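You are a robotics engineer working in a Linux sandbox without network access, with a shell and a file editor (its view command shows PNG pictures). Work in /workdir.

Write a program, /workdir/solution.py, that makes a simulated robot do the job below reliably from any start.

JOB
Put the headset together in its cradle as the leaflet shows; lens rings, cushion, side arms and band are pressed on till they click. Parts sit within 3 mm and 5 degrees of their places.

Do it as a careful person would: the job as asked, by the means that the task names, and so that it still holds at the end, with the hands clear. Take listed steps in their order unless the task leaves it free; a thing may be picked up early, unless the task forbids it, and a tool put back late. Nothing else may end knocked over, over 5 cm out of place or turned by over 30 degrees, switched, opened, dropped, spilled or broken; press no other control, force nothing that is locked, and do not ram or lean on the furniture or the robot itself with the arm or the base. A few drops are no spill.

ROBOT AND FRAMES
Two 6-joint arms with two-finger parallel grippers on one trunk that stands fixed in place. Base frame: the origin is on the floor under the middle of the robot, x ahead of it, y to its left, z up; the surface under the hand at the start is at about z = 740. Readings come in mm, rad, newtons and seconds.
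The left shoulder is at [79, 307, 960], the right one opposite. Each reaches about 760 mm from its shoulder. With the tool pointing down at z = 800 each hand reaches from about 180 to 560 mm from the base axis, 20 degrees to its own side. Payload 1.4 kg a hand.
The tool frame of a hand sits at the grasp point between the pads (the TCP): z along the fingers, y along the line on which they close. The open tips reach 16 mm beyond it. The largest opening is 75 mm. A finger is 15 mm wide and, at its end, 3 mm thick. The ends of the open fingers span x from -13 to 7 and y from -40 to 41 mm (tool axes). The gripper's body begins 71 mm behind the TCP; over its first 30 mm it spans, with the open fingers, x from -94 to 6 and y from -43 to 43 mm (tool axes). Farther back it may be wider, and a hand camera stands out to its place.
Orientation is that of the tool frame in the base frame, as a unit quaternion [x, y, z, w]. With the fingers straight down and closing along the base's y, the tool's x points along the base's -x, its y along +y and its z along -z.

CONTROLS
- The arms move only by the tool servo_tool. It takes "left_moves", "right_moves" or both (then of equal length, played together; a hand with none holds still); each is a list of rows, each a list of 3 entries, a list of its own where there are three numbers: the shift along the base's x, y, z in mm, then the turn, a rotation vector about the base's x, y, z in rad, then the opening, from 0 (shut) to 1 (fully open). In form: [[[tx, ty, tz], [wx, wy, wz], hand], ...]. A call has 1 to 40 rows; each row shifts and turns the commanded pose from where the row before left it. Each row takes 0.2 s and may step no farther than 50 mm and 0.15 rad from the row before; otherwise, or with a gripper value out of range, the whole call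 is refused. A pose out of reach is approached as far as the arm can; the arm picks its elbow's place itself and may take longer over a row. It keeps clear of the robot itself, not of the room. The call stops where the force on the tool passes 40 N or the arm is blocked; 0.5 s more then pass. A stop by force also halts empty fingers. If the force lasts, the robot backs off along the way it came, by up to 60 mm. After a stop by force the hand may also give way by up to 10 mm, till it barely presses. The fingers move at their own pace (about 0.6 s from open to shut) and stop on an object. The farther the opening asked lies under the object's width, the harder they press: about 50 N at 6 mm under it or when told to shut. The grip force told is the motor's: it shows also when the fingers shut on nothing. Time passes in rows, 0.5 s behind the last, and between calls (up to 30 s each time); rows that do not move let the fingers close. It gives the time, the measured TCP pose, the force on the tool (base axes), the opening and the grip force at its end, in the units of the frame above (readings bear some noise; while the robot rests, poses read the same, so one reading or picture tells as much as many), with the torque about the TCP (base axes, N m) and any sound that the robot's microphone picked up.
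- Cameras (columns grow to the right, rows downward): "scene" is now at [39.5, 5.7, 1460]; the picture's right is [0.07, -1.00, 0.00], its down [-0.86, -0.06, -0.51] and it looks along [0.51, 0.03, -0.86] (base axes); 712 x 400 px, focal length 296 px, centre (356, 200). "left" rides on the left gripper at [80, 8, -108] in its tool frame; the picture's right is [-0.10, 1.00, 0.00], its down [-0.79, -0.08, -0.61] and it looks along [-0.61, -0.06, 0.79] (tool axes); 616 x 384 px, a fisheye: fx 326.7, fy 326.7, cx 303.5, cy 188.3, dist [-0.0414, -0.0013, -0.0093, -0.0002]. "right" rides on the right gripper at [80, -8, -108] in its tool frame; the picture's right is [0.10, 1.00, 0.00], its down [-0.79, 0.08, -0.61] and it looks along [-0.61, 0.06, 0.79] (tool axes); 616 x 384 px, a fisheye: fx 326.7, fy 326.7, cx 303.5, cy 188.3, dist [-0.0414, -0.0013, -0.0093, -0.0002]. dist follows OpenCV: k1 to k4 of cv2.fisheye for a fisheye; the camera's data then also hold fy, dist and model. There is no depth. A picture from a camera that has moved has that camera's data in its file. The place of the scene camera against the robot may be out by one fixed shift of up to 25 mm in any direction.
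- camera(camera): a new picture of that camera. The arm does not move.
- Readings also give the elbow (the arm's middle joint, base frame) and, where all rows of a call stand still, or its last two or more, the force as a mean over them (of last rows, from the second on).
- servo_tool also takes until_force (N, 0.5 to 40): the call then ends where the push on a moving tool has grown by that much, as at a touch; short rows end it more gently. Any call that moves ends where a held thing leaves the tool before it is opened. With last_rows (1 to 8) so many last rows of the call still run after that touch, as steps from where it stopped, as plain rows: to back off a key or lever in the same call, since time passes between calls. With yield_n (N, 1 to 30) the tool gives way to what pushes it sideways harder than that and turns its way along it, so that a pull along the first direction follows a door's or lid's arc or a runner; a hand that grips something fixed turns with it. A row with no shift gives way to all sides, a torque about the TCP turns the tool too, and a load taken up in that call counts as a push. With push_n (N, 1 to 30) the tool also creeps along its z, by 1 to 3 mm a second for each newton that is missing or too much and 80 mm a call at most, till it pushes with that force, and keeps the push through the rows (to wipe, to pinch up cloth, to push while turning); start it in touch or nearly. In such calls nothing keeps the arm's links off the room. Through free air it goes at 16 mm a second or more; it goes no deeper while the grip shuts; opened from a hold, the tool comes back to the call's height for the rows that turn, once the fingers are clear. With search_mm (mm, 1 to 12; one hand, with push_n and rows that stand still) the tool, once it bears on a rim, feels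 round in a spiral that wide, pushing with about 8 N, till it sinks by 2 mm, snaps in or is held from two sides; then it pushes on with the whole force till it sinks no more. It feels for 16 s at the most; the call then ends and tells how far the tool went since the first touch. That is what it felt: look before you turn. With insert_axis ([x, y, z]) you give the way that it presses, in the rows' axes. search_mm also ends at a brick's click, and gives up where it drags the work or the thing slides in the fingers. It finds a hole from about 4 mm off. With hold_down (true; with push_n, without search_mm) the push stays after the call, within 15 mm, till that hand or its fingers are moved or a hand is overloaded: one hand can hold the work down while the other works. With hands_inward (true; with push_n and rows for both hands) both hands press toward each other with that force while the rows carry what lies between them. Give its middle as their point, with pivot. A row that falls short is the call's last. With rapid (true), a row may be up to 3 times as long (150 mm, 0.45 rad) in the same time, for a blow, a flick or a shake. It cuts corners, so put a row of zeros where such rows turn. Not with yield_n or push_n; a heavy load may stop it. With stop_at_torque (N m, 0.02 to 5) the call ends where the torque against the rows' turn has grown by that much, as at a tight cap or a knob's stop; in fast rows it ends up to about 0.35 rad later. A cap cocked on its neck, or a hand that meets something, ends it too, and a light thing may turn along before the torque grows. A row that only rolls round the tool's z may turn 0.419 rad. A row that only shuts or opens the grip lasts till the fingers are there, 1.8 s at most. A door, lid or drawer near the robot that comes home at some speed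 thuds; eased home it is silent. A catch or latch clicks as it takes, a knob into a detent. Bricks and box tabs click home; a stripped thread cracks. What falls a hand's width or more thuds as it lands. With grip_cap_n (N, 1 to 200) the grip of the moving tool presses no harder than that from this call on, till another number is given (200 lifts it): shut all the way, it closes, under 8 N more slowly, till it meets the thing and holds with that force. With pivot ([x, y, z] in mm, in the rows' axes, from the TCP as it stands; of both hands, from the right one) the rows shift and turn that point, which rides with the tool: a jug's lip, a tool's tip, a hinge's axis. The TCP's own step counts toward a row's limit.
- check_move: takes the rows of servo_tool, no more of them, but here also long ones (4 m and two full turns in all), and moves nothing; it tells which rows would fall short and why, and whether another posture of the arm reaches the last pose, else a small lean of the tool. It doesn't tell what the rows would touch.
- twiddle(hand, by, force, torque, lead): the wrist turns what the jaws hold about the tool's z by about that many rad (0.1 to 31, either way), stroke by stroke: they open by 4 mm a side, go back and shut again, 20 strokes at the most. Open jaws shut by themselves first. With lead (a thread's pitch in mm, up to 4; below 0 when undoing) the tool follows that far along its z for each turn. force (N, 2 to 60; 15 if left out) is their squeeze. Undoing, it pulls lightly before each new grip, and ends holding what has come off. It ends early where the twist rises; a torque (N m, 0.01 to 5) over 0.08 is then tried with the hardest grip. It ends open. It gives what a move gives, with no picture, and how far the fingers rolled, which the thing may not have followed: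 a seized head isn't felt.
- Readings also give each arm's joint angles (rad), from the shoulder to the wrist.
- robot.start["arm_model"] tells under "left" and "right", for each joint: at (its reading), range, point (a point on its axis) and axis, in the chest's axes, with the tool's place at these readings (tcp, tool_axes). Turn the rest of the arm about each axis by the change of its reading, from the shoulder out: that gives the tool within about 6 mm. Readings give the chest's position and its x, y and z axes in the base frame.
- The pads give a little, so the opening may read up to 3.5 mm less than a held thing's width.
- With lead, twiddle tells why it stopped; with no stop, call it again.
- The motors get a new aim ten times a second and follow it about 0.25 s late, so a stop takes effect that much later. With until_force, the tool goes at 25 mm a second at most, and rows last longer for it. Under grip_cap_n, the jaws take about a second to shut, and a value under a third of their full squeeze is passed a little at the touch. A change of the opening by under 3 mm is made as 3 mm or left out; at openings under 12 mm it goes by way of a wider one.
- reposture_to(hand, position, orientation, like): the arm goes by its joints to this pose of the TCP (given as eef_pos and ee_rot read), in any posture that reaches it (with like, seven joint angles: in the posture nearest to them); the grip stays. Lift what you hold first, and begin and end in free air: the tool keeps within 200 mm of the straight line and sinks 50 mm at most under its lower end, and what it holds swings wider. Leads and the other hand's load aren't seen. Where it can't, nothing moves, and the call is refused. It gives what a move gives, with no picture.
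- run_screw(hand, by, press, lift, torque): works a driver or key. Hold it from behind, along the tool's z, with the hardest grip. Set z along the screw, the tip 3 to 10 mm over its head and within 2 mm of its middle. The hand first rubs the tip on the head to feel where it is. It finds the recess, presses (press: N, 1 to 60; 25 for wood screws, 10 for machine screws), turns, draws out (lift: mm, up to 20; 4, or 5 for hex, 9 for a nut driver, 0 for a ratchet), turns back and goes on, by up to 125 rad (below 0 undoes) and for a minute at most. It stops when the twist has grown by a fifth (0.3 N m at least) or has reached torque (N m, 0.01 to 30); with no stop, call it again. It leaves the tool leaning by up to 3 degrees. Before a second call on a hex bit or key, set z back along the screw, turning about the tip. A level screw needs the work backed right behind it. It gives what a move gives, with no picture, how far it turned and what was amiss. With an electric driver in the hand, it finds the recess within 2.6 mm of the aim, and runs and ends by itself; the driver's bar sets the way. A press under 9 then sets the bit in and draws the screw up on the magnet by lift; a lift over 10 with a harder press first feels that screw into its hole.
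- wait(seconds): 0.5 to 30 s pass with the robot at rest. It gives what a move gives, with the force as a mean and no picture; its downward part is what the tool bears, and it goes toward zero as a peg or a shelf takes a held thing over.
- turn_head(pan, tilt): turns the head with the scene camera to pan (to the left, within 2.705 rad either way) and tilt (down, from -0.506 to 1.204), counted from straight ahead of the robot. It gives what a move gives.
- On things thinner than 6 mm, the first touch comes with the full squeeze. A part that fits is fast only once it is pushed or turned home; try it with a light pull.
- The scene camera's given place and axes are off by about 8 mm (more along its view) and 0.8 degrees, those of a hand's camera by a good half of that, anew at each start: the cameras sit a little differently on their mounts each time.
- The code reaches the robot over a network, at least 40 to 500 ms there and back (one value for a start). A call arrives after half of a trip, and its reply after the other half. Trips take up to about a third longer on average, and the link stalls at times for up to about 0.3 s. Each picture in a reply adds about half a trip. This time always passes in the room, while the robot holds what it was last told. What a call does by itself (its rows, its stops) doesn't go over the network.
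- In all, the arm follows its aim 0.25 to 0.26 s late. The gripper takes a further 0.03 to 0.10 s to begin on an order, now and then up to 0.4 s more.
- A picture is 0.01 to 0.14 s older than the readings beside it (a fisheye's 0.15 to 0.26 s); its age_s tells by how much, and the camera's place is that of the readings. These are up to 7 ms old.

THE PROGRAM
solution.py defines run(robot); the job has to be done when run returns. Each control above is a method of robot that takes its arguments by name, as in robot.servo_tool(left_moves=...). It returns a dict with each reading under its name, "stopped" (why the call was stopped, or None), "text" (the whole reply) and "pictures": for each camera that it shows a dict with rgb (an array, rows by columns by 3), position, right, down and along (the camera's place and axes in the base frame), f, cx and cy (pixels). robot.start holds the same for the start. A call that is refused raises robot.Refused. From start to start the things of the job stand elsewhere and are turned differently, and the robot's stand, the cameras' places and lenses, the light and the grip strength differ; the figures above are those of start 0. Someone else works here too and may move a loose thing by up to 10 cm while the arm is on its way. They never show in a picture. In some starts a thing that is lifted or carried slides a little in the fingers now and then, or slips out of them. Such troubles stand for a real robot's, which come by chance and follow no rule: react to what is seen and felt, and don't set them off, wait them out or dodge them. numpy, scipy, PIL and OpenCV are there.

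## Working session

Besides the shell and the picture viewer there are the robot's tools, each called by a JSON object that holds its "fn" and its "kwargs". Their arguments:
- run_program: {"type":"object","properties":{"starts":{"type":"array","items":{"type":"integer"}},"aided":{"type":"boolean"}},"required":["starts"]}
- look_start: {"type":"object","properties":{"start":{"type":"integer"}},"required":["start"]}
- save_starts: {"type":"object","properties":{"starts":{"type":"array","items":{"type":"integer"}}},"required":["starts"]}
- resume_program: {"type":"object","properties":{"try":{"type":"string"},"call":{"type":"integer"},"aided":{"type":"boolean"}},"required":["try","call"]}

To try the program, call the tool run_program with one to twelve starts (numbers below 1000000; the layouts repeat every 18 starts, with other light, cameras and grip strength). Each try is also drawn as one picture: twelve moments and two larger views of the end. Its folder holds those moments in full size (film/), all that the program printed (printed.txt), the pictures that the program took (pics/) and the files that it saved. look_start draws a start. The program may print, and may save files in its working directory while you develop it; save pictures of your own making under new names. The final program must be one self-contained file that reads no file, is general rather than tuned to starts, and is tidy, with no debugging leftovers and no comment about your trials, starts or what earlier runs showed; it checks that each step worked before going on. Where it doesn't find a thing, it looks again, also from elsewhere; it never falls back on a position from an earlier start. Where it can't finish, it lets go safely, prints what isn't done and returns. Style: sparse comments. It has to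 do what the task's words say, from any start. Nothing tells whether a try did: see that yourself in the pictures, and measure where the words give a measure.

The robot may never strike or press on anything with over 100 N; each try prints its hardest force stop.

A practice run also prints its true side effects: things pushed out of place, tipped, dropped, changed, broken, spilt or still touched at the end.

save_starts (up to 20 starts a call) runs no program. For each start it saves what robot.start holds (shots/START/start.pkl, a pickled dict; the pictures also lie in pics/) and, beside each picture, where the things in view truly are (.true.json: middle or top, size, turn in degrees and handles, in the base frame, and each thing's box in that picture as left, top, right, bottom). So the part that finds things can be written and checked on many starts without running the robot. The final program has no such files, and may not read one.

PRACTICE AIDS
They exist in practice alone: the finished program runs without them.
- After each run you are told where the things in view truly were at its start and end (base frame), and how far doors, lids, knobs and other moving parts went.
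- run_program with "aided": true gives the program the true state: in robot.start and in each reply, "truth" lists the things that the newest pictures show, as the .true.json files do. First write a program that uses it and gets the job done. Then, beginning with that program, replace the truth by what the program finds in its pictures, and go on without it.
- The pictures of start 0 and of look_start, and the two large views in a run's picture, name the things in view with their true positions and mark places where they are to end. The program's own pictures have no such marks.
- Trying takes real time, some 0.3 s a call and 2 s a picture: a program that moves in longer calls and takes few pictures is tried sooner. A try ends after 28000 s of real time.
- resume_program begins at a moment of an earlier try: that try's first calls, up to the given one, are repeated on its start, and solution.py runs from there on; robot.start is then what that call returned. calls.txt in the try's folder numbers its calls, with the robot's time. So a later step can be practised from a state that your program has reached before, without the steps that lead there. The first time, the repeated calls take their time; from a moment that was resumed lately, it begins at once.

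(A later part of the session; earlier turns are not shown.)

```bash
cd /workdir && sed -n 1,420p src/f_job.py
```

```text
from e_plan import *
#CUT

# ---------------------------------------------------------------- the table and what is on it

EVERYWHERE = [(x, y) for x in np.arange(220, 900, 64) for y in np.arange(-704, 750, 64)]
HEAD_VIEWS = [(0, 1), (0.4, 0.9), (-0.4, 0.9)]
PATCHES = [(560, -250), (540, 300), (380, -200), (380, 200), (500, -480), (500, 520)]


def around(body, radius):
    steps = np.arange(-4, 5) * 56.
    return [body.middle[:2] + (x, y) for x in steps for y in steps if np.hypot(x, y) <= radius]


def overlap(a, b):
    points = apply(a.pose, a.mesh.P[::5])
    return np.mean(np.min([box_distance(points, b.pose @ T, size) for T, size in b.kind.boxes], 0) < 1) > 0.25


def nearest_lie(T, kind):
    return max((lie @ A for lie in LIES.get(kind, [STANDING]) for A in kind.alike), key=lambda lie: T[2, :3] @ lie[2, :3])


def flat(T, kind):
    """The nearest pose in which a thing of this kind rests on the table."""
    lie = nearest_lie(T, kind)
    A = T @ inv(lie)
    return shift(*A[:2, 3], TABLE) @ turn('z', np.arctan2(A[1, 0], A[0, 0])) @ lie


def tumbled(body):
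    """Whether a thing leans on another or lies on it."""
    rest = flat(body.pose, body.kind)
    return abs(body.middle[2] - apply(rest, body.mesh.middle)[2]) > 4 or body.pose[2, :3] @ rest[2, :3] < np.cos(5 * DEG)


def resting(body, mm=6, degrees=3):
    """Covariance of the pose of a thing on the table; the band may stand with one end on its rest."""
    if body.kind is BAND and body.pose[2, 2] > 0.99:
        return spread([mm, mm, 3], [0.5, 2, degrees], body.pose)
    if body.kind is BAND or body.kind in HANDLING and tumbled(body):
        return spread([mm, mm, 2], degrees)
    return spread([mm, mm, 0.2], [0.1, 0.1, degrees])


def find(picture, kind, spots, scene, doubt, lie=STANDING):
    """The pose at which a thing of this kind best explains the picture, or None."""
    best, origin = (1. if kind is RING else 1.25, None), picture.eye.pose[:3, 3]

    def possible(body):
        sight = apply(body.pose, body.mesh.P[::len(body.mesh.P) // 20]) - origin
        hidden = cast(origin, unit(sight), scene)[0] < norm(sight)
        return hidden.mean() < 0.7 and not any(b.kind and overlap(body, b) for b in scene)

    bodies = [(merit, Body(kind, T)) for merit, T in scan(picture, kind, lie, spots) if merit > 0.5]
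    for merit, body in [x for x in bodies if possible(x[1])][:3]:
        start = body.pose
        for shaken in (False, True):
            if shaken:
                body.pose = start
                jiggle([Outline(picture, body, scene + [body])], body, doubt, start)
            fit = Fit({body: doubt})
            for reaches in ((7, 5, 3), (2, 2)):
                outline = Outline(picture, body, scene + [body])
                fit.refine([outline], reaches)
            share, count = support([outline])
            note('   find', kind.name, round(merit, 2), round(share, 2), int(count), body.pose[:3, 3])
            if count > 10 and merit + share > best[0]:
                best = merit + share, body.pose
    return best[1]


def find_fallen(views, kind, known, middle, reach):
    """The pose, at any tilt, at which a thing best explains several pictures, and the share of its edges found."""
    pictures, options = [view.picture for view in views], []
    hands = {p.eye.parent: p.eye.parent.pose for p in pictures}
    for merit, T in seek(views, kind, middle, reach):
        for body in [Body(kind, T), Body(kind, T @ kind.flip)]:
            if kind in (RING, SPACER) and body.pose[2, 2] < 0:
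                continue
            doubt = {body: spread(4, 4), **{hand: spread(1.5, 0.3) for hand in hands}}
            fit = align(pictures, [body], known + [body], doubt, [(body, spread(5, 5), pictures, [body])])
            share, count = fit.support([body])
            note('   fallen', kind.name, merit, float(share), int(count), body.middle, body.pose[2, :3])
            options.append((merit + share, body.pose, share * (count > 20)))
            for hand, pose in hands.items():
                hand.pose = pose
    return max(options, key=lambda option: option[0])[1:]


class Bench:
    """What the robot knows of the things on the table, and how it looks at them and moves among them."""

    def __init__(self, robot):
        self.robot = robot
        self.arms = [Arm(robot, 'left'), Arm(robot, 'right')]
        self.things, self.seats, self.cradle, self.visor = [], {}, None, None
        self.unseen = [FULL_CRADLE, LEAFLET, SPACER, CUSHION, BAND, FULL_BLOCK, REST, RING, RING]
        self.head_error, self.fallen, self.ever_fallen = np.eye(4), None, set()

    def other(self, arm):
        return self.arms[arm is self.arms[0]]

    def nearest(self, body):
        return min(self.arms, key=lambda arm: norm(body.middle - arm.shoulder[:3, 3]))

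    def anchors(self):
        return [b for b in self.things if self.cradle in b.chain()]

    def scene(self, *without):
        return [b for b in self.things if not any(x in without for x in b.chain())] + [a.tool for a in self.arms]

    def obstacles(self, arm):
        return Obstacles([b for b in self.things if b is not arm.held], self.other(arm))

    def go(self, arm, goal, margin=28):
        path = route(arm, goal, self.obstacles(arm), margin)
        if path is None:
            return False
        arm.rezero()
        if not arm.play(path):
            raise Trouble(f'the {arm.name} arm was stopped on its way')
        return True

    def travel(self, arm, goal):
        if not (self.go(arm, goal) or self.go(arm, goal, 14)):
            raise Trouble(f'no free way for the {arm.name} arm')

    def park(self, arm):
        if np.abs(arm.q - arm.park).max() > 0.15:
            self.travel(arm, arm.park)

    def picture(self, arm):
        return Picture(self.robot.camera(camera=arm.name)['pictures'][arm.name], arm.eye)

    def head_pictures(self):
        for pan, tilt in HEAD_VIEWS:
            for arm in self.arms:
                self.park(arm)
            self.robot.turn_head(pan=pan, tilt=tilt)
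            data = self.robot.camera(camera='scene')['pictures']['scene']
            given = pose(data['position'], Rotation.from_matrix(np.c_[data['right'], data['down'], data['along']]))
            yield Picture(data, Body(None, self.head_error, Body(None, given)))

    def hand_pictures(self):
        for x, y in PATCHES:
            arm = self.arms[y < 0]
            self.park(self.other(arm))
            if self.view(arm, level(oblong(110, 130), TABLE, (x, y)), (340, 400), lambda ahead: -8 * ahead[:, 2]):
                yield self.picture(arm)

    def pictures_round(self, points, distances):
        for heading in (0, 1.7, -1.7):
            wish = np.array([0.6 * np.cos(heading), 0.6 * np.sin(heading), -0.8])
            for arm in sorted(self.arms, key=lambda arm: norm(points.mean(0) - 300 * wish - arm.shoulder[:3, 3])):
                self.park(self.other(arm))
                if self.view(arm, points, distances, lambda ahead: 12 * ahead @ wish, self.fallen):
                    picture = self.picture(arm)
                    self.study([picture], [arm])
                    yield picture
                    break

    def discover(self, picture):
        """Adds the things not seen so far that show in this picture."""
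        found = []
        for kind in list(self.unseen):
            T = find(picture, kind, EVERYWHERE, self.scene(), spread([4, 4, 8], [0.7, 0.7, 4]))
            if T is not None:
                self.unseen.remove(kind)
                body = Body({FULL_BLOCK: BLOCK, FULL_CRADLE: CRADLE}.get(kind, kind), T)
                found.append(body)
                self.things.append(body)
                if kind is FULL_CRADLE:
                    self.cradle, self.visor = body, Body(VISOR, np.eye(4), body)
                    self.things.append(self.visor)
                if kind is FULL_BLOCK:
                    self.things += [Body(SIDE_ARM, slot, body) for slot in SLOTS]
        for body in found:
            body.pose = flat(body.pose, body.kind)
        return found

    def survey(self):
        for picture in self.head_pictures():
            doubt = {b: resting(b, 15, 5) for b in self.discover(picture)}
            fit = align([picture], self.things, self.scene(), {picture.eye: spread(14, 0.8), **doubt})
            self.head_error = picture.eye.local
            self.seen([picture], fit.outlines)
            note('survey', [k.name for k in self.unseen], *['%.2f' % fit.support([b])[0] for b in self.things])
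            if not self.unseen:
                break
        if not self.cradle:
            raise Trouble('the cradle was not found')
        for arm in self.arms:
            self.calibrate(arm)
        for picture in self.hand_pictures() if self.unseen else ():
            self.discover(picture)
            if not self.unseen:
                break

    def seen(self, pictures, outlines):
        pass

    def doubts(self, arms, targets, loaded=None):
        doubt = {arm.tool: arm.doubt() + (arm is loaded) * spread(3, 0.8) for arm in arms}
        for b in targets:
            if b is self.cradle:
                continue
            if b is self.visor:
                doubt[b] = spread([0.5, 0.5, 0.1], [0.05, 0.05, 0.3])
            elif b in self.seats:
                b.local, doubt[b] = self.seats[b], spread(0.25, 0.2)
            elif b.parent is None:
                doubt[b] = resting(b)
            elif b.parent and b.parent.kind:
                doubt[b] = spread(0.4, [1.3, 2.8, 1.5] if b.kind is SIDE_ARM else [0.8, 0.8, 1.5], b.pose)
        for arm in arms:
            if arm.held:
                doubt[arm.held] = turned(arm.held_doubt + arm.grip_doubt(0.12), arm.tool.pose)
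        return doubt

    def study(self, pictures, arms, sought=None, loaded=None):
        """Fits the hands and the things near them to the hands' pictures, and learns how the arms are off."""
        targets = [b for b in self.things if b.kind is not LEAFLET and
                   min(norm(b.middle - p.eye.pose[:3, 3]) for p in pictures) < 480]
        doubt = {**self.doubts(arms, targets, loaded), **(sought or {})}
        hunts = [(arm.tool, 3 * doubt[arm.tool], [p], self.anchors()) for arm, p in zip(arms, pictures)]
        hunts += [(b, 2 * doubt[b], pictures, [x for x in targets if b in x.chain()]) for b in sought or ()]
        holders = [arm for arm in arms if arm.held]
        for arm in holders:
            hunts += [(arm.held, turned(slid, arm.tool.pose), pictures, [arm.held])
                      for slid in (arm.grip_doubt(1), arm.grip_doubt(1, 6, 10))]
            hunts += [(arm.tool, 3 * doubt[arm.tool], [p], [arm.held]) for p in pictures if p.eye is not arm.eye]
        before = {b: b.local for b in doubt}
        fit = align(pictures, targets, self.scene(), doubt, hunts)
        self.seen(pictures, fit.outlines)
        note('  study', {b.kind.name[:6]: ' '.join('%.2f/%d' % fit.support([b], [p]) for p in pictures) for b in targets if fit.support([b])[1] > 9 and (b.parent or b is self.cradle)},
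             *[gap(before[a.tool], a.tool.pose) / [1, 1, 1, DEG, DEG, DEG] for a in arms])
        for arm in holders:
            arm.held_doubt = turned(fit.doubt(arm.held), inv(arm.tool.pose))
        for arm, lesson in [(arm, fit.lesson(arm.tool)) for arm in arms if arm is not loaded]:
            arm.learn(*lesson)
        return fit

    def examine(self, part, arm, picture):
        """Studies a picture with an eye on a loose part, and on the block that it may stand in."""
        bodies = [b for b in part.chain()[::-1] if b not in (self.cradle, self.visor)]
        return self.study([picture], [arm], self.doubts([], bodies))

    def view(self, arm, points, distances=(220, 270), merit=lambda ahead: 0., without=None):
        arm.opening = OPEN
        blockers = Obstacles([b for b in self.things if b is not without], self.other(arm))
        return any(self.go(arm, q) for q in viewpoints(arm, points, self.obstacles(arm), blockers, distances, merit)[:4])

    def calibrate(self, arm):
        """Finds how the camera sits on the hand, from the fingers, and how the arm is off, from the visor."""
        arm.opening = 40.
        self.travel(arm, arm.solve(shift(340, 330 * arm.sign, 960) @ turn('y', -0.15) @ DOWN))
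        picture, doubt = self.picture(arm), spread([3, 3, 5], 0.2, arm.eye.pose)

        def fingers():
            outline = Outline(picture, arm.tool, [arm.tool])
            return [outline.only(outline.open & (outline.points[:, 2] > -55) & (outline.points[:, 0] > -55))]

        fit = Fit({arm.eye: doubt})
        jiggle(fingers(), arm.eye, doubt, arm.eye.pose)
        for reaches in ((6, 4), (3, 2, 2)):
            fit.refine(fingers(), reaches)
        self.seen([picture], fingers())
        note('mount', arm.name, gap(MOUNT[arm.name], arm.eye.local) / [1, 1, 1, DEG, DEG, DEG], *support(fingers()))
        corners = apply(self.visor.pose, level(oblong(100, 50), 40))
        base = unit((self.visor.middle - arm.shoulder[:3, 3]) * [1, 1, 0])
        for swing, steep, distance in ((0, 0.9, 300), (0.6, 0.6, 240), (-0.6, 0.6, 240)):
            wish = apply(turn('z', swing), base * np.cos(steep)) - UP * np.sin(steep)
            if not self.view(arm, corners, [distance], lambda ahead: 15 * ahead @ wish):
                continue
            picture = self.picture(arm)
            if not arm.sightings:
                T = find(picture, FULL_CRADLE, around(self.visor, 85), [arm.tool], spread([8, 8, 12], [3, 3, 4]))
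                if T is None:
                    continue
                arm.tool.pose = self.visor.pose @ inv(T) @ arm.tool.pose
            self.study([picture], [arm])
        note('offsets', arm.offsets[:6] / DEG, arm.offsets[6:])
        self.park(arm)

    def refind(self, picture, part, spots):
        """Looks for a part, or the block that it stands in, and moves it to where it shows."""
        if part.parent is self.visor:
            part.ride(None)
        body = part.parent or part
        kind = body.kind
        if body is not part:
            riders = [moved(s, b.local) for b in self.things if b.parent is body for s in b.kind.solids]
            kind = Kind(kind.name, kind.solids + riders, [], kind.tone, 1)
        T = find(picture, kind, spots, self.scene(body), spread([3, 3, 4], [1.5, 1.5, 4]), nearest_lie(body.pose, kind))
        if T is not None:
            note('  refound', kind.name, T[:3, 3] - body.pose[:3, 3])
            if kind is RING and T[:3, 2] @ body.pose[:3, 2] < 0:
                T = T @ kind.flip
            body.pose = flat(T, kind)
        return T is not None

    def inspect(self, part, arm, distances=(220, 270), radius=130):
        self.park(self.other(arm))
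        if not self.view(arm, apply(part.pose, part.mesh.P[::len(part.mesh.P) // 12]), distances, without=part):
            return False
        picture = self.picture(arm)
        if part.parent is not self.visor and not self.refind(picture, part, around(part, radius)):
            return False
        return self.examine(part, arm, picture).support([part])[0] > 0.55

    def locate(self, part, arm):
        """Finds a part exactly: as it lay, or else at any tilt, near where it was and then all over the table."""
        if part is not self.fallen and (self.inspect(part, arm) or self.inspect(part, arm, (300, 350), 230)):
            return
        part.ride(None)
        self.ever_fallen.add(part)
        self.fallen, last, known = part, part.pose, [b for b in self.things if b is not part]
        middle = part.middle[:2]
        for pictures, reach in ((self.pictures_round(level(oblong(90, 90), TABLE + 30, middle), (330, 400)), 260),
                                (chain(self.head_pictures(), self.hand_pictures()), 1500)):
            views = [Residue(picture.keep(), known) for picture in pictures]
            self.dump(views, part, known, middle, reach)
            if views:
                part.pose = seek(views, part.kind, middle, reach)[0][1]
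                pictures = self.pictures_round(apply(part.pose, part.mesh.P[::len(part.mesh.P) // 12]), (220, 270))
                views = [Residue(picture.keep(), known) for picture in pictures]
            if views:
                self.dump(views, part, known, part.middle[:2], 90)
                part.pose, share = find_fallen(views, part.kind, known, part.middle[:2], 90)
                self.seen([v.picture for v in views], [Outline(v.picture, part, known + [part]) for v in views])
                note('  FOUND', float(share), part.middle, part.pose[2, :3], tumbled(part))
                if share > 0.55:
                    part.pose = part.pose if tumbled(part) else flat(part.pose, part.kind)
                    return
            part.pose = last
        raise Trouble(f'the {part.kind.name} was not found')

    def dump(self, *args):
        pass


# ---------------------------------------------------------------- putting a part on

class Fitting:
    """Puts the held part on its seat while the other hand's camera watches."""

    def __init__(self, bench, plan):
        self.bench, self.arm, self.helper, self.part = bench, plan.arm, bench.other(plan.arm), plan.part
        self.handling, self.base, self.final = HANDLING[self.part.kind], plan.base, plan.final
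        self.seat = min(plan.place @ self.part.kind.alike,
                        key=lambda T: norm(gap(self.base.pose @ T @ inv(self.part.local), plan.aim)[3:]))
        self.engage = 18 if self.base.kind is BLOCK else self.handling.engage
        self.clicks = plan.final and self.part.kind is not SPACER
        self.watchers, self.lookouts = [self.arm], []

    def goal(self, height=0.):
        return shift(0, 0, height) @ self.base.pose @ self.seat

    def above(self, height):
        return self.goal(height) @ inv(self.part.local)

    def miss(self):
        """How far the part's guides are beside their places, and how high the highest is."""
        off = apply(self.part.pose, self.handling.guides) - apply(self.goal(), self.handling.guides)
        return norm(off[:, :2]).max(), off[:, 2].max()

    def show(self):
        return gap(self.goal(), self.part.pose) / [1, 1, 1, DEG, DEG, DEG]

    def look(self, loaded=False):
        """How well new pictures fix the part's pose: 0 not at all, 1 fairly, 2 surely."""
        pictures = [self.bench.picture(arm) for arm in self.watchers]
        before = self.part.local
        fit = self.bench.study(pictures, self.watchers, loaded=self.arm if loaded else None)
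        shares = [fit.support([self.part], [p]) for p in pictures]
        blur = fit.blur(self.part, self.handling.guides, self.base)
        note('   seen', self.show(), ' '.join('%.2f/%d' % s for s in shares), 'blur', blur, gap(before, self.part.local) / [1, 1, 1, DEG, DEG, DEG])
        pooled, sharp = fit.support([self.part])[0], blur < (3 if self.part.kind is BAND else 1.6)
        if pooled > 0.6 and sharp and all(share > 0.4 or count < 25 for share, count in shares):
            return 2
        return int(pooled > 0.5 and blur < 4)

    def plan_lookouts(self):
        """Postures for the watching hand, those first whose pictures would tell most."""
        bench, arm, helper, part, handling = self.bench, self.arm, self.helper, self.part, self.handling
        postures = [arm.aim(T) for T in (self.above(handling.hover), self.above(0), withdrawn(part.kind, self.goal(), self.above(0)))]
        marks = np.vstack([apply(self.goal(h), handling.guides) for h in (self.engage - 25, self.engage, handling.hover + 15)] +
                          [self.base.middle + 25 * UP])
        Q = viewpoints(helper, marks, Obstacles(bench.things, arm, postures),
                       Obstacles([b for b in bench.things if b is not part], arm, postures[:2]),
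                       (200, 250, 300, 360), lambda ahead: 0.)[:36]
        anchors, scene, poses = [b for b in bench.things if self.base.chain()[-1] in b.chain()], bench.scene(), (arm.tool.pose, helper.tool.pose)
        doubt = {**bench.doubts(bench.arms, anchors), helper.tool: spread(3, 0.6), part: turned(arm.grip_doubt(1), arm.tool.pose)}
        helper.tool.mesh = Mesh(hand_solids(OPEN, helper.sign), 5)
        cost = 0.05 * np.arange(len(Q))
        for height in (handling.hover, self.engage + 4):
            arm.tool.pose, fit = self.above(height), Fit(doubt)
            own = fit.foresee([Outline(arm.lens, b, scene) for b in anchors + [part]])
            for k, q in enumerate(Q):
                helper.tool.pose = helper.forward(q)
                fit.evidence = own + fit.foresee([Outline(helper.lens, b, scene) for b in anchors + [part]])
                cost[k] += 8 * np.log(fit.blur(part, handling.guides, self.base)) + 0.3 * strain(q)
        arm.tool.pose, helper.tool.pose = poses
        helper.width = -9.
        note('  lookouts', len(Q), np.argsort(cost)[:4], np.sort(cost)[:4]); self.costs = np.sort(cost)
        return list(Q[np.argsort(cost)])

    def watch(self):
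        """Takes the watching hand to its next posture."""
        self.helper.opening = OPEN
        while self.lookouts:
            if self.bench.go(self.helper, self.lookouts.pop(0)):
                self.watchers = [self.arm, self.helper]
                note('  watching', apply(inv(self.goal()), self.helper.eye.pose[:3, 3]))
                break

    def sight(self):
        """Finds how the part sits in the fingers, and levels it if it has turned in them."""
```

```bash
cd /workdir && sed -n 420,830p src/f_job.py
```

```text
        """Finds how the part sits in the fingers, and levels it if it has turned in them."""
        part = self.part
        for attempt in range(5):
            if self.look() < (1 if attempt else 2):
                self.watch()
                continue
            obstacles = Obstacles([b for b in self.bench.things if b is not part])
            if norm(gap(self.goal(), part.pose)[3:]) < 8 * DEG:
                return
            tools, widths = self.above(0)[None, None], np.r_[self.arm.width]
            if rate_tools(self.arm, part.kind, self.goal(), tools, widths, obstacles, 8, 20) > 25:
                raise Trouble(f'the {part.kind.name} has turned too far in the fingers')
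            self.arm.line(self.above(self.handling.hover), 5)
        raise Trouble(f'the {part.kind.name} could not be made out in the hand')

    def leaning(self, height, force, aside=0.):
        T = nudge(self.goal(height), np.r_[np.broadcast_to(aside, 2), 0, 0, 0, 0])
        note('   lean', height, force, self.show(), self.arm.reply[self.arm.name + '_contact_force'])
        return self.arm.leaning(T @ inv(self.part.local), -force * UP, T[:3, 3])

    def land(self):
        arm, engage = self.arm, self.engage
        guides = apply(self.part.local, self.handling.guides)
        arm.line(self.above(engage + 7), 5)
        arm.settle(self.above(engage + 7), guides, 2, 3, 2)
        self.sight()
        arm.settle(self.above(engage + 4.5), guides, 1, 2.5, 4)
        note('   before', self.show())
        sag = arm.sag
        arm.line(self.above(engage - 6), 2)
        arm.sag = sag
        arm.push(arm.command, 0.015)

    def lower(self):
        """Works the part down as far as it goes without force; False if it isn't in its guides."""
        force, last = 2, np.inf
        for _ in range(6):
            seen = self.look(loaded=True)
            beside, height = self.miss()
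            if not seen or beside > (3.5 if height > self.engage - 6 else 6) or height > self.engage - 1.2:
                return False
            if height < 3:
                return True
            force += 3 * (height > last - 2)
            if force > 8:
                return False
            last, aside = height, -3 * gap(self.goal(), self.part.pose)[:2] * (height > self.engage - 5)
            for _ in range(4):
                low = max(height - 7, 0)
                self.arm.push(self.leaning(low, force, aside), 0.01 + 0.006 * force, self.leaning(low, 2))
                before, height, aside = height, self.miss()[1], 0.
                if height < 3 or height > before - 3:
                    break
        return False

    def press(self):
        for force in (3,) if not self.clicks else (21,) if self.part.kind is CUSHION else (21, 27, 33):
            self.arm.push(self.leaning(0, force), 0.03, self.leaning(0, 0.5))
            if self.arm.sounds:
                break

    def release(self):
        arm, part = self.arm, self.part
        arm.held = None
        arm.grip(arm.width + 8)
        note('  opened', self.show())
        part.parent, part.local = self.base, self.seat
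        arm.line(withdrawn(part.kind, part.pose, arm.tool.pose), 6)

    def seated(self):
        bench, part = self.bench, self.part
        for attempt in range(2):
            part.local = self.seat
            fit = bench.study([bench.picture(arm) for arm in self.watchers], self.watchers, {part: spread(2, 2)})
            share, count = fit.support([part])
            beside, height = self.miss()
            note('  after', self.show(), share, int(count))
            if share > 0.55 and count > 15 and beside < 2.5 and height < 3.5 - 1.5 * self.final and part.pose[2, 2] > np.cos(3 * DEG):
                return True
            self.watch()
        return False

    def run(self):
        arm, part, bench = self.arm, self.part, self.bench
        bench.travel(arm, arm.aim(self.above(self.handling.hover)))
        self.lookouts = self.plan_lookouts()
        self.watch()
        self.sight()
        arm.settle(self.above(self.handling.hover), apply(part.local, self.handling.guides), 4, 6, 3)
        stalls = 0
        for _ in range(6):
            self.land()
            down = self.lower() or arm.sounds
            beside, height = self.miss()
            if down or not arm.lift(self.engage + 7 - height):
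                return self.finish()
            stalls += beside < 1.5 and 5.5 < height < 7.6
            if part.kind is RING and part in bench.ever_fallen and stalls > 1:
                part.local = part.local @ RING.flip
                raise Trouble('the lens ring rests on its lens, so it is upside down')
            note('  -- again')
        raise Trouble(f'the {part.kind.name} would not go on')

    def finish(self):
        arm, part, bench = self.arm, self.part, self.bench
        self.press()
        self.release()
        clicked = arm.sounds[-1:] == ['snap']
        if not clicked and not self.seated():
            bench.fallen = part
            raise Trouble(f'the {part.kind.name} does not sit in its place')
        if self.clicks and not clicked:
            raise Trouble(f'the {part.kind.name} did not click')
        if self.final or clicked:
            part.local = bench.seats[part] = self.seat
        else:
            bench.tried[arm, part] = 0.


# ---------------------------------------------------------------- the job

SOCKETS = [shift(x, 0, 30.4) for x in (-SOCKET, SOCKET)]
STEPS = [(RING, [shift(x, LENS[1], 54.7) for x in (-LENS[0], LENS[0])]),
         (SPACER, [shift(0, 0, 54.3)]),
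         (CUSHION, [shift(0, 0, 67)]),
         (SIDE_ARM, SOCKETS),
         (BAND, [shift(0, 0, 30.4 + TONGUE)])]

# A way to take a part and carry it to a place on a base (None: the table), where the tool ends at aim.
Plan = namedtuple('Plan', 'cost arm part grasp tool skew aim base place final', defaults=[None] * 9)


class Job(Bench):
    def __init__(self, robot):
        super().__init__(robot)
        self.tried = defaultdict(float)

    def takings(self, arm, part):
        handling = HANDLING[part.kind]
        cost, tools, skews = rate(arm, part.kind, part.pose, np.arange(len(handling.grasps)),
                                  Obstacles(self.things, touch=part), handling.gape, 28, handling.skews)
        return cost + self.tried[arm, part], tools, skews

    def puttings(self, arm, part, T, index=None):
        handling, placed = HANDLING[part.kind], Body(part.kind, T)
        return rate(arm, part.kind, T, np.arange(len(handling.grasps)) if index is None else index,
                    Obstacles([b for b in self.things if b is not part] + [placed], touch=placed), 8, handling.hover)[:2]

    def vacant(self, part, T):
        return all(norm(b.pose[:3, 3] - T[:3, 3]) > 12 for b in self.things if b.kind is part.kind and b is not part)

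    def clearings(self, part, lies):
        """Where the part may be left on the table, clear of everything, as (base, place)."""
        x, y, yaw = (v.ravel() for v in np.meshgrid(np.arange(330, 600, 45), np.arange(-450, 460, 45), np.arange(12) * np.pi / 6))
        places = np.vstack([shift(x, y, TABLE) @ turn('z', yaw) @ lie for lie in lies])
        points = apply(places, part.mesh.P[::len(part.mesh.P) // 60])
        clear = Obstacles([b for b in self.things if b is not part]).distance(points, floor=False)
        return [(None, T) for T in places[(clear > 30) & (points[..., 0].min(1) > 285)]]

    def holes(self, part):
        holes = [(self.visor, T) for T in SOCKETS] + [(b, T) for b in self.things if b.kind is BLOCK for T in SLOTS]
        return [(b, T) for b, T in holes if part.kind is SIDE_ARM and self.vacant(part, b.pose @ T)]

    def plan(self, part, seat):
        """The best way to bring a part to its seat or, if that is easier, to a place from which it can be put on."""
        handling, plans = HANDLING[part.kind], [Plan(np.inf)]
        if not self.vacant(part, self.visor.pose @ seat):
            return plans[0]
        takings = {arm: self.takings(arm, part) for arm in self.arms}
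        seatings = {arm: self.puttings(arm, part, self.visor.pose @ seat) for arm in self.arms}

        def consider(puttings, extra, *target):
            for arm, (taking, tools, skews) in takings.items():
                cost = taking + handling.costs + puttings[arm][0] + extra
                k = cost.argmin()
                plans.append(Plan(cost[k], arm, part, k, tools[k], skews[k], puttings[arm][1][k], *target))

        consider(seatings, 0, self.visor, seat, True)
        if min(plan.cost for plan in plans) < 8:
            return min(plans, key=lambda plan: plan.cost)
        places = self.holes(part)
        if part.kind is not SIDE_ARM or not part.parent:
            places += self.clearings(part, LIES.get(part.kind, [STANDING]))
        if places:
            poses = np.array([base.pose @ T if base else T for base, T in places])
            way = norm(poses[:, :3, 3] - part.pose[:3, 3]) / 250 + np.where(poses[:, 2, 2] > 0.9, 1, 6)
            there, on = np.full((2, len(places)), np.inf)
            for arm in self.arms:
                index = np.flatnonzero(np.isfinite(takings[arm][0]) | np.isfinite(seatings[arm][0]))
                for A in part.kind.alike:
                    cost = ease(arm, poses[:, None] @ (A @ handling.grasps[index])) + handling.costs[index]
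                    there = np.minimum(there, (cost + takings[arm][0][index]).min(1, initial=np.inf))
                    on = np.minimum(on, (cost + seatings[arm][0][index]).min(1, initial=np.inf))
            for i in np.argsort(there + np.minimum(on, 30) + way - 50 * np.array([bool(base) for base, _ in places]))[:30]:
                puttings = {arm: self.puttings(arm, part, poses[i]) for arm in self.arms}
                onward = min((puttings[arm][0] + handling.costs + seatings[arm][0]).min() for arm in self.arms)
                consider(puttings, onward + way[i], *places[i], False)
        return min(plans, key=lambda plan: plan.cost)

    def choose(self, firsts, parts, seats):
        """The best first move among these like parts, with an eye on the one that is left; gives it with the seat."""
        options = []
        for part, seat in product(firsts, seats):
            plan, was = self.plan(part, seat), (part.parent, part.local)
            part.parent, part.local = self.visor, seat
            rest = [self.plan(p, s).cost for p, s in product(parts, seats) if p is not part and s is not seat]
            part.parent, part.local = was
            options.append((plan.cost + min(sum(rest), 100), plan, seat))
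        return min(options, key=lambda option: option[0])[1:]

    def pinch(self, arm, part, tool, width, opening):
        """Shuts the fingers on a part, following it to where the hand's camera sees it."""
        grip, tip = inv(part.pose) @ tool, np.array([[0, 0, 12.]])
        arm.opening, arm.sounds = min(opening, OPEN), []
        self.travel(arm, arm.aim(withdrawn(part.kind, part.pose, tool)))
        arm.grip(arm.opening)
        share = self.examine(part, arm, self.picture(arm)).support([part, part.chain()[-1]])[0]
        note('  close', share)
        if share < 0.55:
            raise Trouble(f'the {part.kind.name} is no longer where it was')
        tool = part.pose @ grip
        back = withdrawn(part.kind, part.pose, tool)
        arm.settle(back, tip, 2, 4, 2)
        sag = arm.sag
        arm.line(nudge(tool, 0.12 * gap(tool, back)))
        if norm(gap(tool, arm.tool.pose)[:3]) < 0.12 * norm(gap(tool, back)[:3]) + 7:
            arm.settle(tool, tip, 1.5, 1.5, 4)
        note('  at grasp', gap(tool, arm.tool.pose) / [1, 1, 1, DEG, DEG, DEG], arm.reply[arm.name + '_contact_force'])
        if norm(gap(tool, arm.tool.pose)[:3]) < 5:
            arm.grip(0)
        note('  width', arm.width, width, gap(tool, arm.tool.pose) / [1, 1, 1, DEG, DEG, DEG])
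        if abs(arm.width + 0.7 - width) > 3.5:
            arm.sag = sag
            arm.grip(opening)
            arm.line(back)
            raise Trouble(f'the fingers missed the {part.kind.name}')

    def take(self, plan):
        arm, part, handling = plan.arm, plan.part, HANDLING[plan.part.kind]
        width, grip = handling.widths[plan.grasp], inv(part.pose) @ plan.tool
        self.park(self.other(arm))
        self.pinch(arm, part, plan.tool, width, width + handling.gape + 25 * abs(plan.skew))
        part.ride(arm.tool)
        part.local = turn('x', plan.skew) @ part.local
        part.local = shift(0, -apply(part.local, grip[:3, 3])[1], 0) @ part.local
        arm.held, arm.held_width, self.fallen = part, arm.width, None
        arm.held_doubt = arm.grip_doubt(1)
        arm.sag = arm.leaning(arm.tool.pose, handling.weight * UP, part.middle) - arm.aim(arm.tool.pose)

    def press_ends(self, cushion, seat):
        """Presses the cushion home with a hand at each end, which puts the push through its middle."""
        poses = {}
        try:
            for arm in self.arms:
                tools = cushion.pose @ CUSHION_ENDS
                tools = tools[(tools[:, 1, 3] - cushion.pose[1, 3]) * arm.sign > 0]
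                cost = rate_tools(arm, CUSHION, cushion.pose, tools[None], np.full(len(tools), 9.3),
                                  Obstacles(self.things, touch=cushion), 14, 10)[0] + 3 * (1 + tools[:, 2, 2])
                note('  ends', arm.name, cost)
                if np.isinf(cost.min()):
                    raise Trouble('no way to press the cushion')
                if not poses:
                    self.park(self.other(arm))
                self.pinch(arm, cushion, tools[cost.argmin()], 9.3, 23)
                poses[arm] = arm.tool.pose
            for force in (7, 12, 15, 18):
                for arm, T in poses.items():
                    arm.push(arm.leaning(T, -force * UP, apply(T, np.array([0, 0, 8.]))), 0.01 * (force > 7))
                    note('   ends', force, gap(T, arm.tool.pose) / [1, 1, 1, DEG, DEG, DEG], arm.reply[arm.name + '_contact_force'])
                if any(arm.sounds for arm in poses):
                    break
        finally:
            for arm, T in poses.items():
                arm.push(arm.leaning(T, -0.5 * UP, T[:3, 3]))
            for arm, T in poses.items():
                arm.grip(19)
                arm.line(withdrawn(CUSHION, cushion.pose, T), 6)
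        sounds = [sound for arm in poses for sound in arm.sounds]
        if sounds.count('snap') <= sounds.count('pop'):
            raise Trouble('the cushion did not click')
        cushion.local = self.seats[cushion] = seat

    def put_down(self, arm, place):
        part = arm.held
        place = flat(place, part.kind)
        self.travel(arm, arm.aim(shift(0, 0, 28) @ place @ inv(part.local)))
        self.study([self.picture(arm)], [arm])
        tool = place @ inv(part.local)
        arm.line(shift(0, 0, 10) @ tool, 4)
        arm.settle(shift(0, 0, 10) @ tool, np.zeros((1, 3)), 3, 2, 2)
        sag = arm.sag
        arm.line(shift(0, 0, -6) @ tool, 2)
        arm.sag = sag
        note('  down', gap(place, part.pose) / [1, 1, 1, DEG, DEG, DEG], arm.reply[arm.name + '_contact_force'])
        arm.push(arm.q + sag)
        self.let_go(arm)
        self.tried[arm, part] = 0.

    def let_go(self, arm):
        part, arm.held = arm.held, None
        part.ride(None)
        back, part.pose = withdrawn(part.kind, part.pose, arm.tool.pose), flat(part.pose, part.kind)
        arm.grip(arm.held_width + HANDLING[part.kind].gape)
        arm.line(back, 6)

    def set_aside(self, arm):
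        """Leaves the held part wherever that is easiest as it now sits in the fingers."""
        part = arm.held
        places = self.holes(part) + self.clearings(part, [nearest_lie(part.pose, part.kind)])
        if not arm.lift(30):
            raise Trouble(f'the {part.kind.name} is stuck')
        poses = np.array([base.pose @ T if base else T for base, T in places])
        tools = poses @ part.kind.alike[:, None] @ inv(part.local)
        cost = rate_tools(arm, part.kind, poses, shift(0, 0, 4) @ tools, np.full(len(places), arm.width),
                          Obstacles([b for b in self.things if b is not part]), 8, 28)
        cost += norm(tools[..., :3, 3] - arm.tool.pose[:3, 3]) / 100 + [0 if base else 8 for base, _ in places]
        if np.isinf(cost).all():
            raise Trouble(f'no place to leave the {part.kind.name}')
        k, i = np.unravel_index(cost.argmin(), cost.shape)
        self.park(self.other(arm))
        self.bring(Plan(0, arm, part, aim=tools[k, i], base=places[i][0], place=places[i][1], final=False))

    def bring(self, plan):
        if plan.base:
            Fitting(self, plan).run()
        else:
            self.put_down(plan.arm, plan.aim @ plan.part.local)

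    def fit_next(self, kind, seats):
        parts = [b for b in self.things if b.kind is kind and b not in self.seats]
        if not parts:
            raise Trouble(f'no {kind.name} was found')
        plan = Plan(0, part=self.fallen) if self.fallen in parts else self.choose(parts, parts, seats)[0]
        part = plan.part or parts[0]
        self.locate(part, plan.arm or self.nearest(part))
        plan, seat = self.choose([part], parts, seats)
        base, place = part.parent, part.local
        in_place = base is self.visor and norm(place[:3, 3] - seat[:3, 3]) < 5
        if in_place and kind is CUSHION:
            return self.press_ends(part, seat)
        if not plan.arm:
            raise Trouble(f'no way to take the {kind.name}')
        note(kind.name, plan.arm.name, plan.cost, plan.grasp, plan.skew, 'direct' if plan.final else plan.place[:3, 3])
        self.tried[plan.arm, part] += 1.5 * (norm(gap(HANDLING[kind].grasps[plan.grasp], HANDLING[kind].grasps) * SCALE) < 25)
        self.take(plan)
        if in_place and plan.final:
            return Fitting(self, plan).finish()
        if not plan.arm.lift(32):
            self.let_go(plan.arm)
            part.parent, part.local = base, place
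            raise Trouble(f'the {kind.name} is stuck')
        self.x = plan
        self.checkpoint('held')
        self.bring(plan)

    def checkpoint(self, tag):
        pass

    def free(self, seats):
        return [s for s in seats if all(norm(s[:3, 3] - taken[:3, 3]) > 5 for taken in self.seats.values())]

    def attempt(self, action, *args):
        try:
            action(*args)
            return True
        except (Trouble, self.robot.Refused) as trouble:
            note('TROUBLE', trouble)
            print(trouble)
            return False

    def empty_hands(self):
        for arm in self.arms:
            for _ in range(2):
                if arm.held and arm.width > 0.45 * arm.held_width:
                    self.attempt(self.set_aside, arm)
            if arm.held:
                self.fallen = arm.held
                self.attempt(self.let_go, arm)

    def clear(self, arm):
        """Takes a hand away from the work, straight up if there is no other way."""
        if not self.attempt(self.park, arm):
            arm.line(shift(0, 0, 60) @ arm.tool.pose)
            self.park(arm)

    def work(self):
        for kind, seats in STEPS:
            for _ in range(3 * len(seats) + 4):
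                if self.free(seats):
                    self.checkpoint('next')
                    if not self.attempt(self.fit_next, kind, self.free(seats)):
                        self.empty_hands()
            if self.free(seats):
                break


def run(robot):
    job = Job(robot)
    if job.attempt(job.survey):
        job.work()
    for arm in job.arms:
        job.attempt(job.clear, arm)
    left = [kind.name for kind, seats in STEPS for _ in job.free(seats)]
    print('Not put on: ' + ', '.join(left) if left else 'The headset is together.')
```

```bash
cd /workdir && cat src/b_shapes.py
```

```text
from a_base import *
#CUT

# ---------------------------------------------------------------- shapes

# Each paint: its typical colour and the broad tone it belongs to.
TONES = ['table', 'white', 'dark', 'wood', 'orange', 'blue', 'other']
PAINTS = dict(table=((100, 160, 160), 'table'), white=((205, 208, 220), 'white'), face=((55, 55, 62), 'dark'),
              barrel=((80, 84, 98), 'dark'), lens=((35, 60, 105), 'other'), wood=((185, 155, 110), 'wood'),
              black=((28, 28, 33), 'dark'), orange=((205, 115, 45), 'orange'), blue=((30, 100, 175), 'blue'),
              foam=((85, 88, 100), 'dark'), grey=((110, 115, 125), 'other'), steel=((90, 95, 100), 'other'),
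              paper=((210, 210, 212), 'white'))
PAINT_RGB = np.array([rgb for rgb, _ in PAINTS.values()], float)
PAINT_TONE = np.array([TONES.index(tone) for _, tone in PAINTS.values()])


def loft(loops, paint, tube=False):
    """A solid through counter-clockwise loops. Several paints go to the bands in turn, then to the two caps."""
    V = np.array(loops, float)
    m, n = V.shape[:2]
    V = V.reshape(-1, 3)
    bands = m if tube else m - 1
    paints = paint.split() if ' ' in paint else [paint] * (bands + 2)
    faces = []
    for i in range(bands):
        for j in range(n):
            a, b, c, d = i * n + j, i * n + (j + 1) % n, (i + 1) % m * n + (j + 1) % n, (i + 1) % m * n + j
            faces += [(a, b, c, paints[i]), (a, c, d, paints[i])]
    if not tube:
        V = np.vstack([V, V[:n].mean(0), V[-n:].mean(0)])
        for j in range(n):
            faces += [(m * n, (j + 1) % n, j, paints[-2]),
                      (m * n + 1, (m - 1) * n + j, (m - 1) * n + (j + 1) % n, paints[-1])]
    return V, np.array([f[:3] for f in faces]), np.array([list(PAINTS).index(f[3]) for f in faces])


def level(loop, z, middle=(0, 0)):
    return np.c_[loop + middle, np.full(len(loop), z)]


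def oblong(a, b, r=0., n=3):
    corners = np.array([(1, -1), (1, 1), (-1, 1), (-1, -1)])
    if not r:
        return corners * [a, b]
    t = (np.arange(-1, 3)[:, None] + np.linspace(0, 1, n)) * np.pi / 2
    return (corners[:, None] * [a - r, b - r] + r * np.stack([np.cos(t), np.sin(t)], -1)).reshape(-1, 2)


def grow(loop, d):
    e = unit(np.roll(loop, -1, 0) - loop)
    n = np.c_[e[:, 1], -e[:, 0]]
    m = np.roll(n, 1, 0)
    return loop + d * (n + m) / (1 + (n * m).sum(1))[:, None]


def brick(a, b, z0, z1, paint, middle=(0, 0)):
    return loft([level(oblong(a, b), z, middle) for z in (z0, z1)], paint)


def lathe(profile, paint, middle=(0, 0), tube=False, n=32):
    t = np.arange(n) * 2 * np.pi / n
    return loft([level(r * np.c_[np.cos(t), np.sin(t)], z, middle) for r, z in profile], paint, tube)


def pillow(a, b, z0, z1, r, paint):
    t = np.radians([-90, -60, -30, 0, 0, 30, 60, 90])
    heights = np.repeat([z0 + r, z1 - r], 4) + r * np.sin(t)
    return loft([level(oblong(a - r + c, b - r + c, c + 0.01, 4), z) for c, z in zip(r * np.cos(t), heights)], paint)


def goggle(a, b, r, mouth, apex, depth):
    return np.vstack([oblong(a, b, r, 7), [(-mouth, -b), (-apex, -depth), (apex, -depth), (mouth, -b)]])


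RIM = goggle(81, 45, 27.9, 23, 4.75, 22.1)
FACE, LENS, PIN, SOCKET, PLUG, TONGUE = 54.0, (32.0, 10.0), 66.0, 94.1, 24.6, 94.8


def rim(profile, paint):
    return loft([level(grow(RIM, d), z) for d, z in profile], paint, True)


def eyelets(h, paint):
    return [lathe([(8, 0), (8, h), (2.9, h), (2.9, 0)], f'{paint} {paint} black {paint}', (x, 0), True, 16)
            for x in (-PIN, PIN)]


def visor_solids():
    face = goggle(80, 43.9, 26.9, 23.5, 5.5, 20.9)
    solids = [loft([level(grow(face, 2.53), 16.5), level(grow(face, 2.53), FACE), level(face, FACE + 0.05)],
                   'white white white face')]
    for s in (-1, 1):
        outer, hole, at = oblong(8, 14.05), oblong(4, 10), (s * SOCKET, 0)
        solids += [lathe([(19.5, FACE), (19.5, 61.6), (17.9, 63.2), (16, 63.2)], 'face barrel barrel face lens',
                         (s * LENS[0], LENS[1])),
                   lathe([(2.4, FACE), (2.4, 72), (1, 75)], 'steel', (s * PIN, 0), n=8),
                   loft([level(outer, 22.1, at), level(outer, 54.3, at), level(hole, 54.3, at), level(hole, 25, at)],
                        'white white steel white steel'),
                   brick(3, 11, 22.1, 51, 'white', (s * 84, 0))]
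    return solids


def side_arm_solids():
    body, tongue = oblong(4.4, 12.07, 2.7), oblong(2.36, 7.07)
    end = grow(body, -1.2)
    return [brick(3.5, 9, 0, PLUG, 'black'),
            loft([level(end, PLUG), level(body, PLUG + 1.5), level(body, TONGUE - 1.5), level(end, TONGUE)], 'white'),
            loft([level(tongue, TONGUE), level(tongue, 121), level(grow(tongue, -0.7), 123)], 'grey')]


def band_solids():
    t = np.linspace(0, np.pi, 25)
    arch = np.c_[94.4 * np.sign(np.cos(t)) * np.abs(np.cos(t)) ** 1.036, 32.4 + 56.3 * np.abs(np.sin(t)) ** 1.036]
    arch = np.vstack([[94.4, 27], arch, [-94.4, 27]])
    along = unit(np.gradient(arch, axis=0))
    strap = [[(x + a * dz, b, z - a * dx) for a, b in oblong(2.1, 11.2)] for (x, z), (dx, dz) in zip(arch, along)]
    return [loft(strap, 'white'), pillow(36.3, 21.3, 82.65, 108.5, 7.1, 'white'),
            pillow(39.6, 23.45, 69.3, 81.9, 4.35, 'foam')] + \
        [brick(6.6, 11.06, 0, 30, 'white', (x, 0)) for x in (-94.4, 94.4)]


def moved(solid, T):
    V, F, paints = solid
    return apply(T, V), F if np.linalg.det(T) > 0 else F[:, ::-1], paints


# Sections of a finger: z, back edge, inner face, outer face.
FINGER = np.array([(-62.5, -87, 14.4, 24.1), (-49.2, -64.6, 3.8, 23.5), (-11.3, -27.8, 0.65, 7.6), (15.3, -5.6, 0, 2.8)])
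MIRROR = np.diag([1., -1, 1, 1])


def hand_solids(width, sign):
    finger = loft([[(6.6, inner, z), (6.6, outer, z), (back, inner + 2.5, z), (back, inner, z)]
                   for z, back, inner, outer in FINGER], 'face')
    finger = moved(finger, shift(0, width / 2, 0))
    return [finger, moved(finger, MIRROR), brick(9, 30, -72, -63, 'face', (-1.4, sign * (width / 2 - 5))),
            brick(45, 45, -150, -66, 'face', (-48, 0))]


class Mesh:
    """Triangles, with points spaced along all edges that can show in a picture."""

    def __init__(self, solids, step=2.5):
        offsets = np.cumsum([0] + [len(V) for V, _, _ in solids])
        self.V = np.vstack([V for V, _, _ in solids])
        self.F = np.vstack([F + k for (_, F, _), k in zip(solids, offsets)])
        self.paint = np.concatenate([paints for _, _, paints in solids])
        self.first = np.cumsum([0] + [len(F) for _, F, _ in solids])
        corners = self.V[self.F]
        self.N = unit(np.cross(corners[:, 1] - corners[:, 0], corners[:, 2] - corners[:, 0]))
        side = {(a, b): i for i, f in enumerate(self.F.tolist()) for a, b in zip(f, f[1:] + f[:1])}
        a, b, i, j = np.array([(a, b, i, side[b, a]) for (a, b), i in side.items() if a < b]).T
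        bend, seam = (self.N[i] * self.N[j]).sum(1), self.paint[i] != self.paint[j]
        count = np.maximum(1, np.rint(norm(self.V[a] - self.V[b]) / step)).astype(int) * ((bend < 0.9995) | seam)
        t = np.concatenate([(np.arange(n) + 0.5) / n for n in count if n])[:, None]
        a, b, self.left, self.right, self.sharp = (np.repeat(x, count) for x in (a, b, i, j, (bend < 0.5) | seam))
        self.P, self.D = self.V[a] * (1 - t) + self.V[b] * t, unit(self.V[b] - self.V[a])
        self.middle = (self.V.min(0) + self.V.max(0)) / 2


def box(a, b, z0, z1, r=0., middle=(0, 0), T=np.eye(4)):
    return T @ shift(*middle, (z0 + z1) / 2), (a, b, (z1 - z0) / 2, r)


class Kind:
    """A sort of thing: its look, the boxes that hold it, its chief tone and in how many turns it looks the same."""

    def __init__(self, name, solids, boxes, tone, turns, step=2.5):
        self.name, self.solids, self.boxes, self.tone, self.turns = name, solids, boxes, tone, turns
        self.mesh = Mesh(solids, step)
        self.alike = turn('z', np.arange(turns) * 2 * np.pi / turns)
        self.flip = shift(0, 0, 2 * self.mesh.middle[2]) @ turn('y', np.pi)


LEAN = shift(0, -96.5, 0) @ turn('x', -0.49)
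VISOR = Kind('visor', visor_solids(),
             [box(83, 47, 0, FACE, 29), box(102, 14, 0, FACE)] + [box(3, 3, FACE, 75.5, 3, (x, 0)) for x in (-PIN, PIN)] +
             [box(19, 19, FACE, 63, 19, (x, LENS[1])) for x in (-LENS[0], LENS[0])],
             'white', 1)
CRADLE = Kind('cradle', [brick(114.9, 69.8, 0.3, 11.7, 'wood')] +
              [brick(10.4, 5.7, 11.7, 31, 'face', (x, y)) for x in (-40, 40) for y in (-53.7, 53.7)],
              [box(115, 70, 0, 12), box(51, 60, 0, 31)], 'wood', 1)
FULL_CRADLE = Kind('cradle', CRADLE.solids + VISOR.solids, [], 'wood', 1)
RING = Kind('lens ring', [lathe([(23.4, 0), (23.4, 14.2), (20, 14.2), (20, 0)], 'blue blue lens blue', tube=True, n=40)],
            [box(23.5, 23.5, 0, 15, 23.5)], 'blue', 24)
SPACER = Kind('spacer', [rim([(0, 0), (0, 11.8), (-7.1, 11.8), (-7.1, 0)], 'orange')] + eyelets(11.2, 'orange'),
              [box(81, 45, 0, 12, 28)], 'orange', 1)
CUSHION = Kind('cushion', [rim([(0.1, 0), (0.1, 7.7), (-7.3, 7.7), (-7.3, 0)], 'black'),
                           rim([(0.1, 7.7), (0.6, 10), (0.6, 23.7), (-3.95, 27.8), (-4.15, 27.8), (-8.7, 23.7),
                                (-8.7, 10), (-7.3, 7.7)], 'foam')] + eyelets(7.3, 'black'),
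               [box(82, 46, 0, 28, 28)], 'dark', 1)
SIDE_ARM = Kind('side arm', side_arm_solids(), [box(4.5, 12, 0, 123)], 'white', 2)
BAND = Kind('band', band_solids(),
            [box(40, 24, 69, 109), box(68, 11, 68, 88)] + [box(17, 11, 0, 73, 0, (x, 0)) for x in (-84, 84)], 'white', 2)
BLOCK = Kind('slotted block', [brick(45, 30, 0, 24, 'wood')], [box(45, 30, 0, 24)], 'wood', 2)
SLOTS = [shift(x, 0, 6) for x in (-22.5, 22.5)]
FULL_BLOCK = Kind('slotted block', BLOCK.solids + [moved(s, T) for T in SLOTS for s in SIDE_ARM.solids], [], 'wood', 2)
REST = Kind('band rest', [brick(108, 30, 0, 8, 'wood')],
            [box(108, 30, 0, 8)] + [box(5, 9, 8, 24, 0, (x, 0)) for x in (-94.4, 94.4)], 'wood', 2, 5)
LEAFLET = Kind('leaflet', [moved(brick(210, 1, 0, 300, 'paper'), LEAN)],
               [box(215, 20, -10, 305, 0, (0, 15), LEAN), box(215, 80, 0, 20, 0, (0, 15))], 'white', 1, 8)


class Body:
    """Something with a pose, which may ride on another body."""

    def __init__(self, kind, local, parent=None):
        self.kind, self.mesh, self.local, self.parent = kind, kind and kind.mesh, local, parent

    @property
    def pose(self):
        return self.local if self.parent is None else self.parent.pose @ self.local

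    @pose.setter
    def pose(self, T):
        self.local = T if self.parent is None else inv(self.parent.pose) @ T

    @property
    def middle(self):
        return apply(self.pose, self.mesh.middle)

    def ride(self, parent):
        T = self.pose
        self.parent = parent
        self.pose = T

    def chain(self):
        return [self] + (self.parent.chain() if self.parent else [])
```

```bash
cd /workdir && ls runs | tail -30 && ls runs/030_start1 runs/030_start1/* | head -60; cat nv; cat dev/mkres.py; cat dev/wrapper_drop.py
```

```text
029_start67
029_start68
029_start69
029_start70
029_start71
029_start72
029_start73
029_start74
029_start75
029_start76
029_start77
029_start78
030_start0
030_start1
030_start10
030_start12
030_start14
030_start16
030_start2
030_start3
030_start4
030_start5
030_start6
030_start8
fake0
fake1
fake13
fake3
fake4
r018
runs/030_start1/calls.pkl
runs/030_start1/calls.txt
runs/030_start1/film.png
runs/030_start1/notes.txt
runs/030_start1/printed.txt
runs/030_start1/sol_used.py
runs/030_start1/solution.py

runs/030_start1:
calls.pkl
calls.txt
ck
fa
film
film.png
notes.txt
ov
pics
printed.txt
sol_used.py
solution.py
st

runs/030_start1/ck:
022.pkl
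034.pkl
050.pkl
063.pkl
082.pkl
094.pkl
119.pkl
131.pkl
136.pkl
156.pkl
178.pkl
207.pkl
219.pkl
246.pkl
258.pkl
276.pkl
288.pkl
293.pkl
307.pkl
319.pkl
331.pkl
343.pkl
355.pkl

runs/030_start1/fa:
142.pkl
148.pkl
300.pkl
307.pkl
313.pkl
319.pkl
325.pkl
331.pkl
337.pkl
343.pkl
349.pkl
#!/bin/bash
W=${W:-150} /workdir/nt $1 ${2:-0} "${3:-settle|find|study|lifted|at grasp|checkpoint}" | sed -e 's/(\([01]\.[0-9][0-9]\)[0-9]*,/(\1/' -e 's/\. / /g' -e 's/\.\]/]/g' -e 's/\.00//g'
import sys
run,call=sys.argv[1],int(sys.argv[2])
open('/workdir/solution.py','w').write(f'''import sys; sys.path.insert(0,'/workdir/dev')
import runner; from runner import *
def then(job):
    if any(a.held for a in job.arms):
        if not job.attempt(job.bring,job.x): job.empty_hands()
    job.work()
    for arm in job.arms: job.attempt(job.clear,arm)
def run(robot): runner.main(robot,'/workdir/runs/{run}/ck/{call:03d}.pkl',then)
''')
import sys; sys.path.insert(0,'/workdir/dev')
import runner; from runner import *
def run(robot):
    runner.drops(int(1000*abs(robot.start['left_eef_pos'][0]))+SEED,1,(CUSHION,BAND),(8,21)); runner.main(robot)
SEED=4
```

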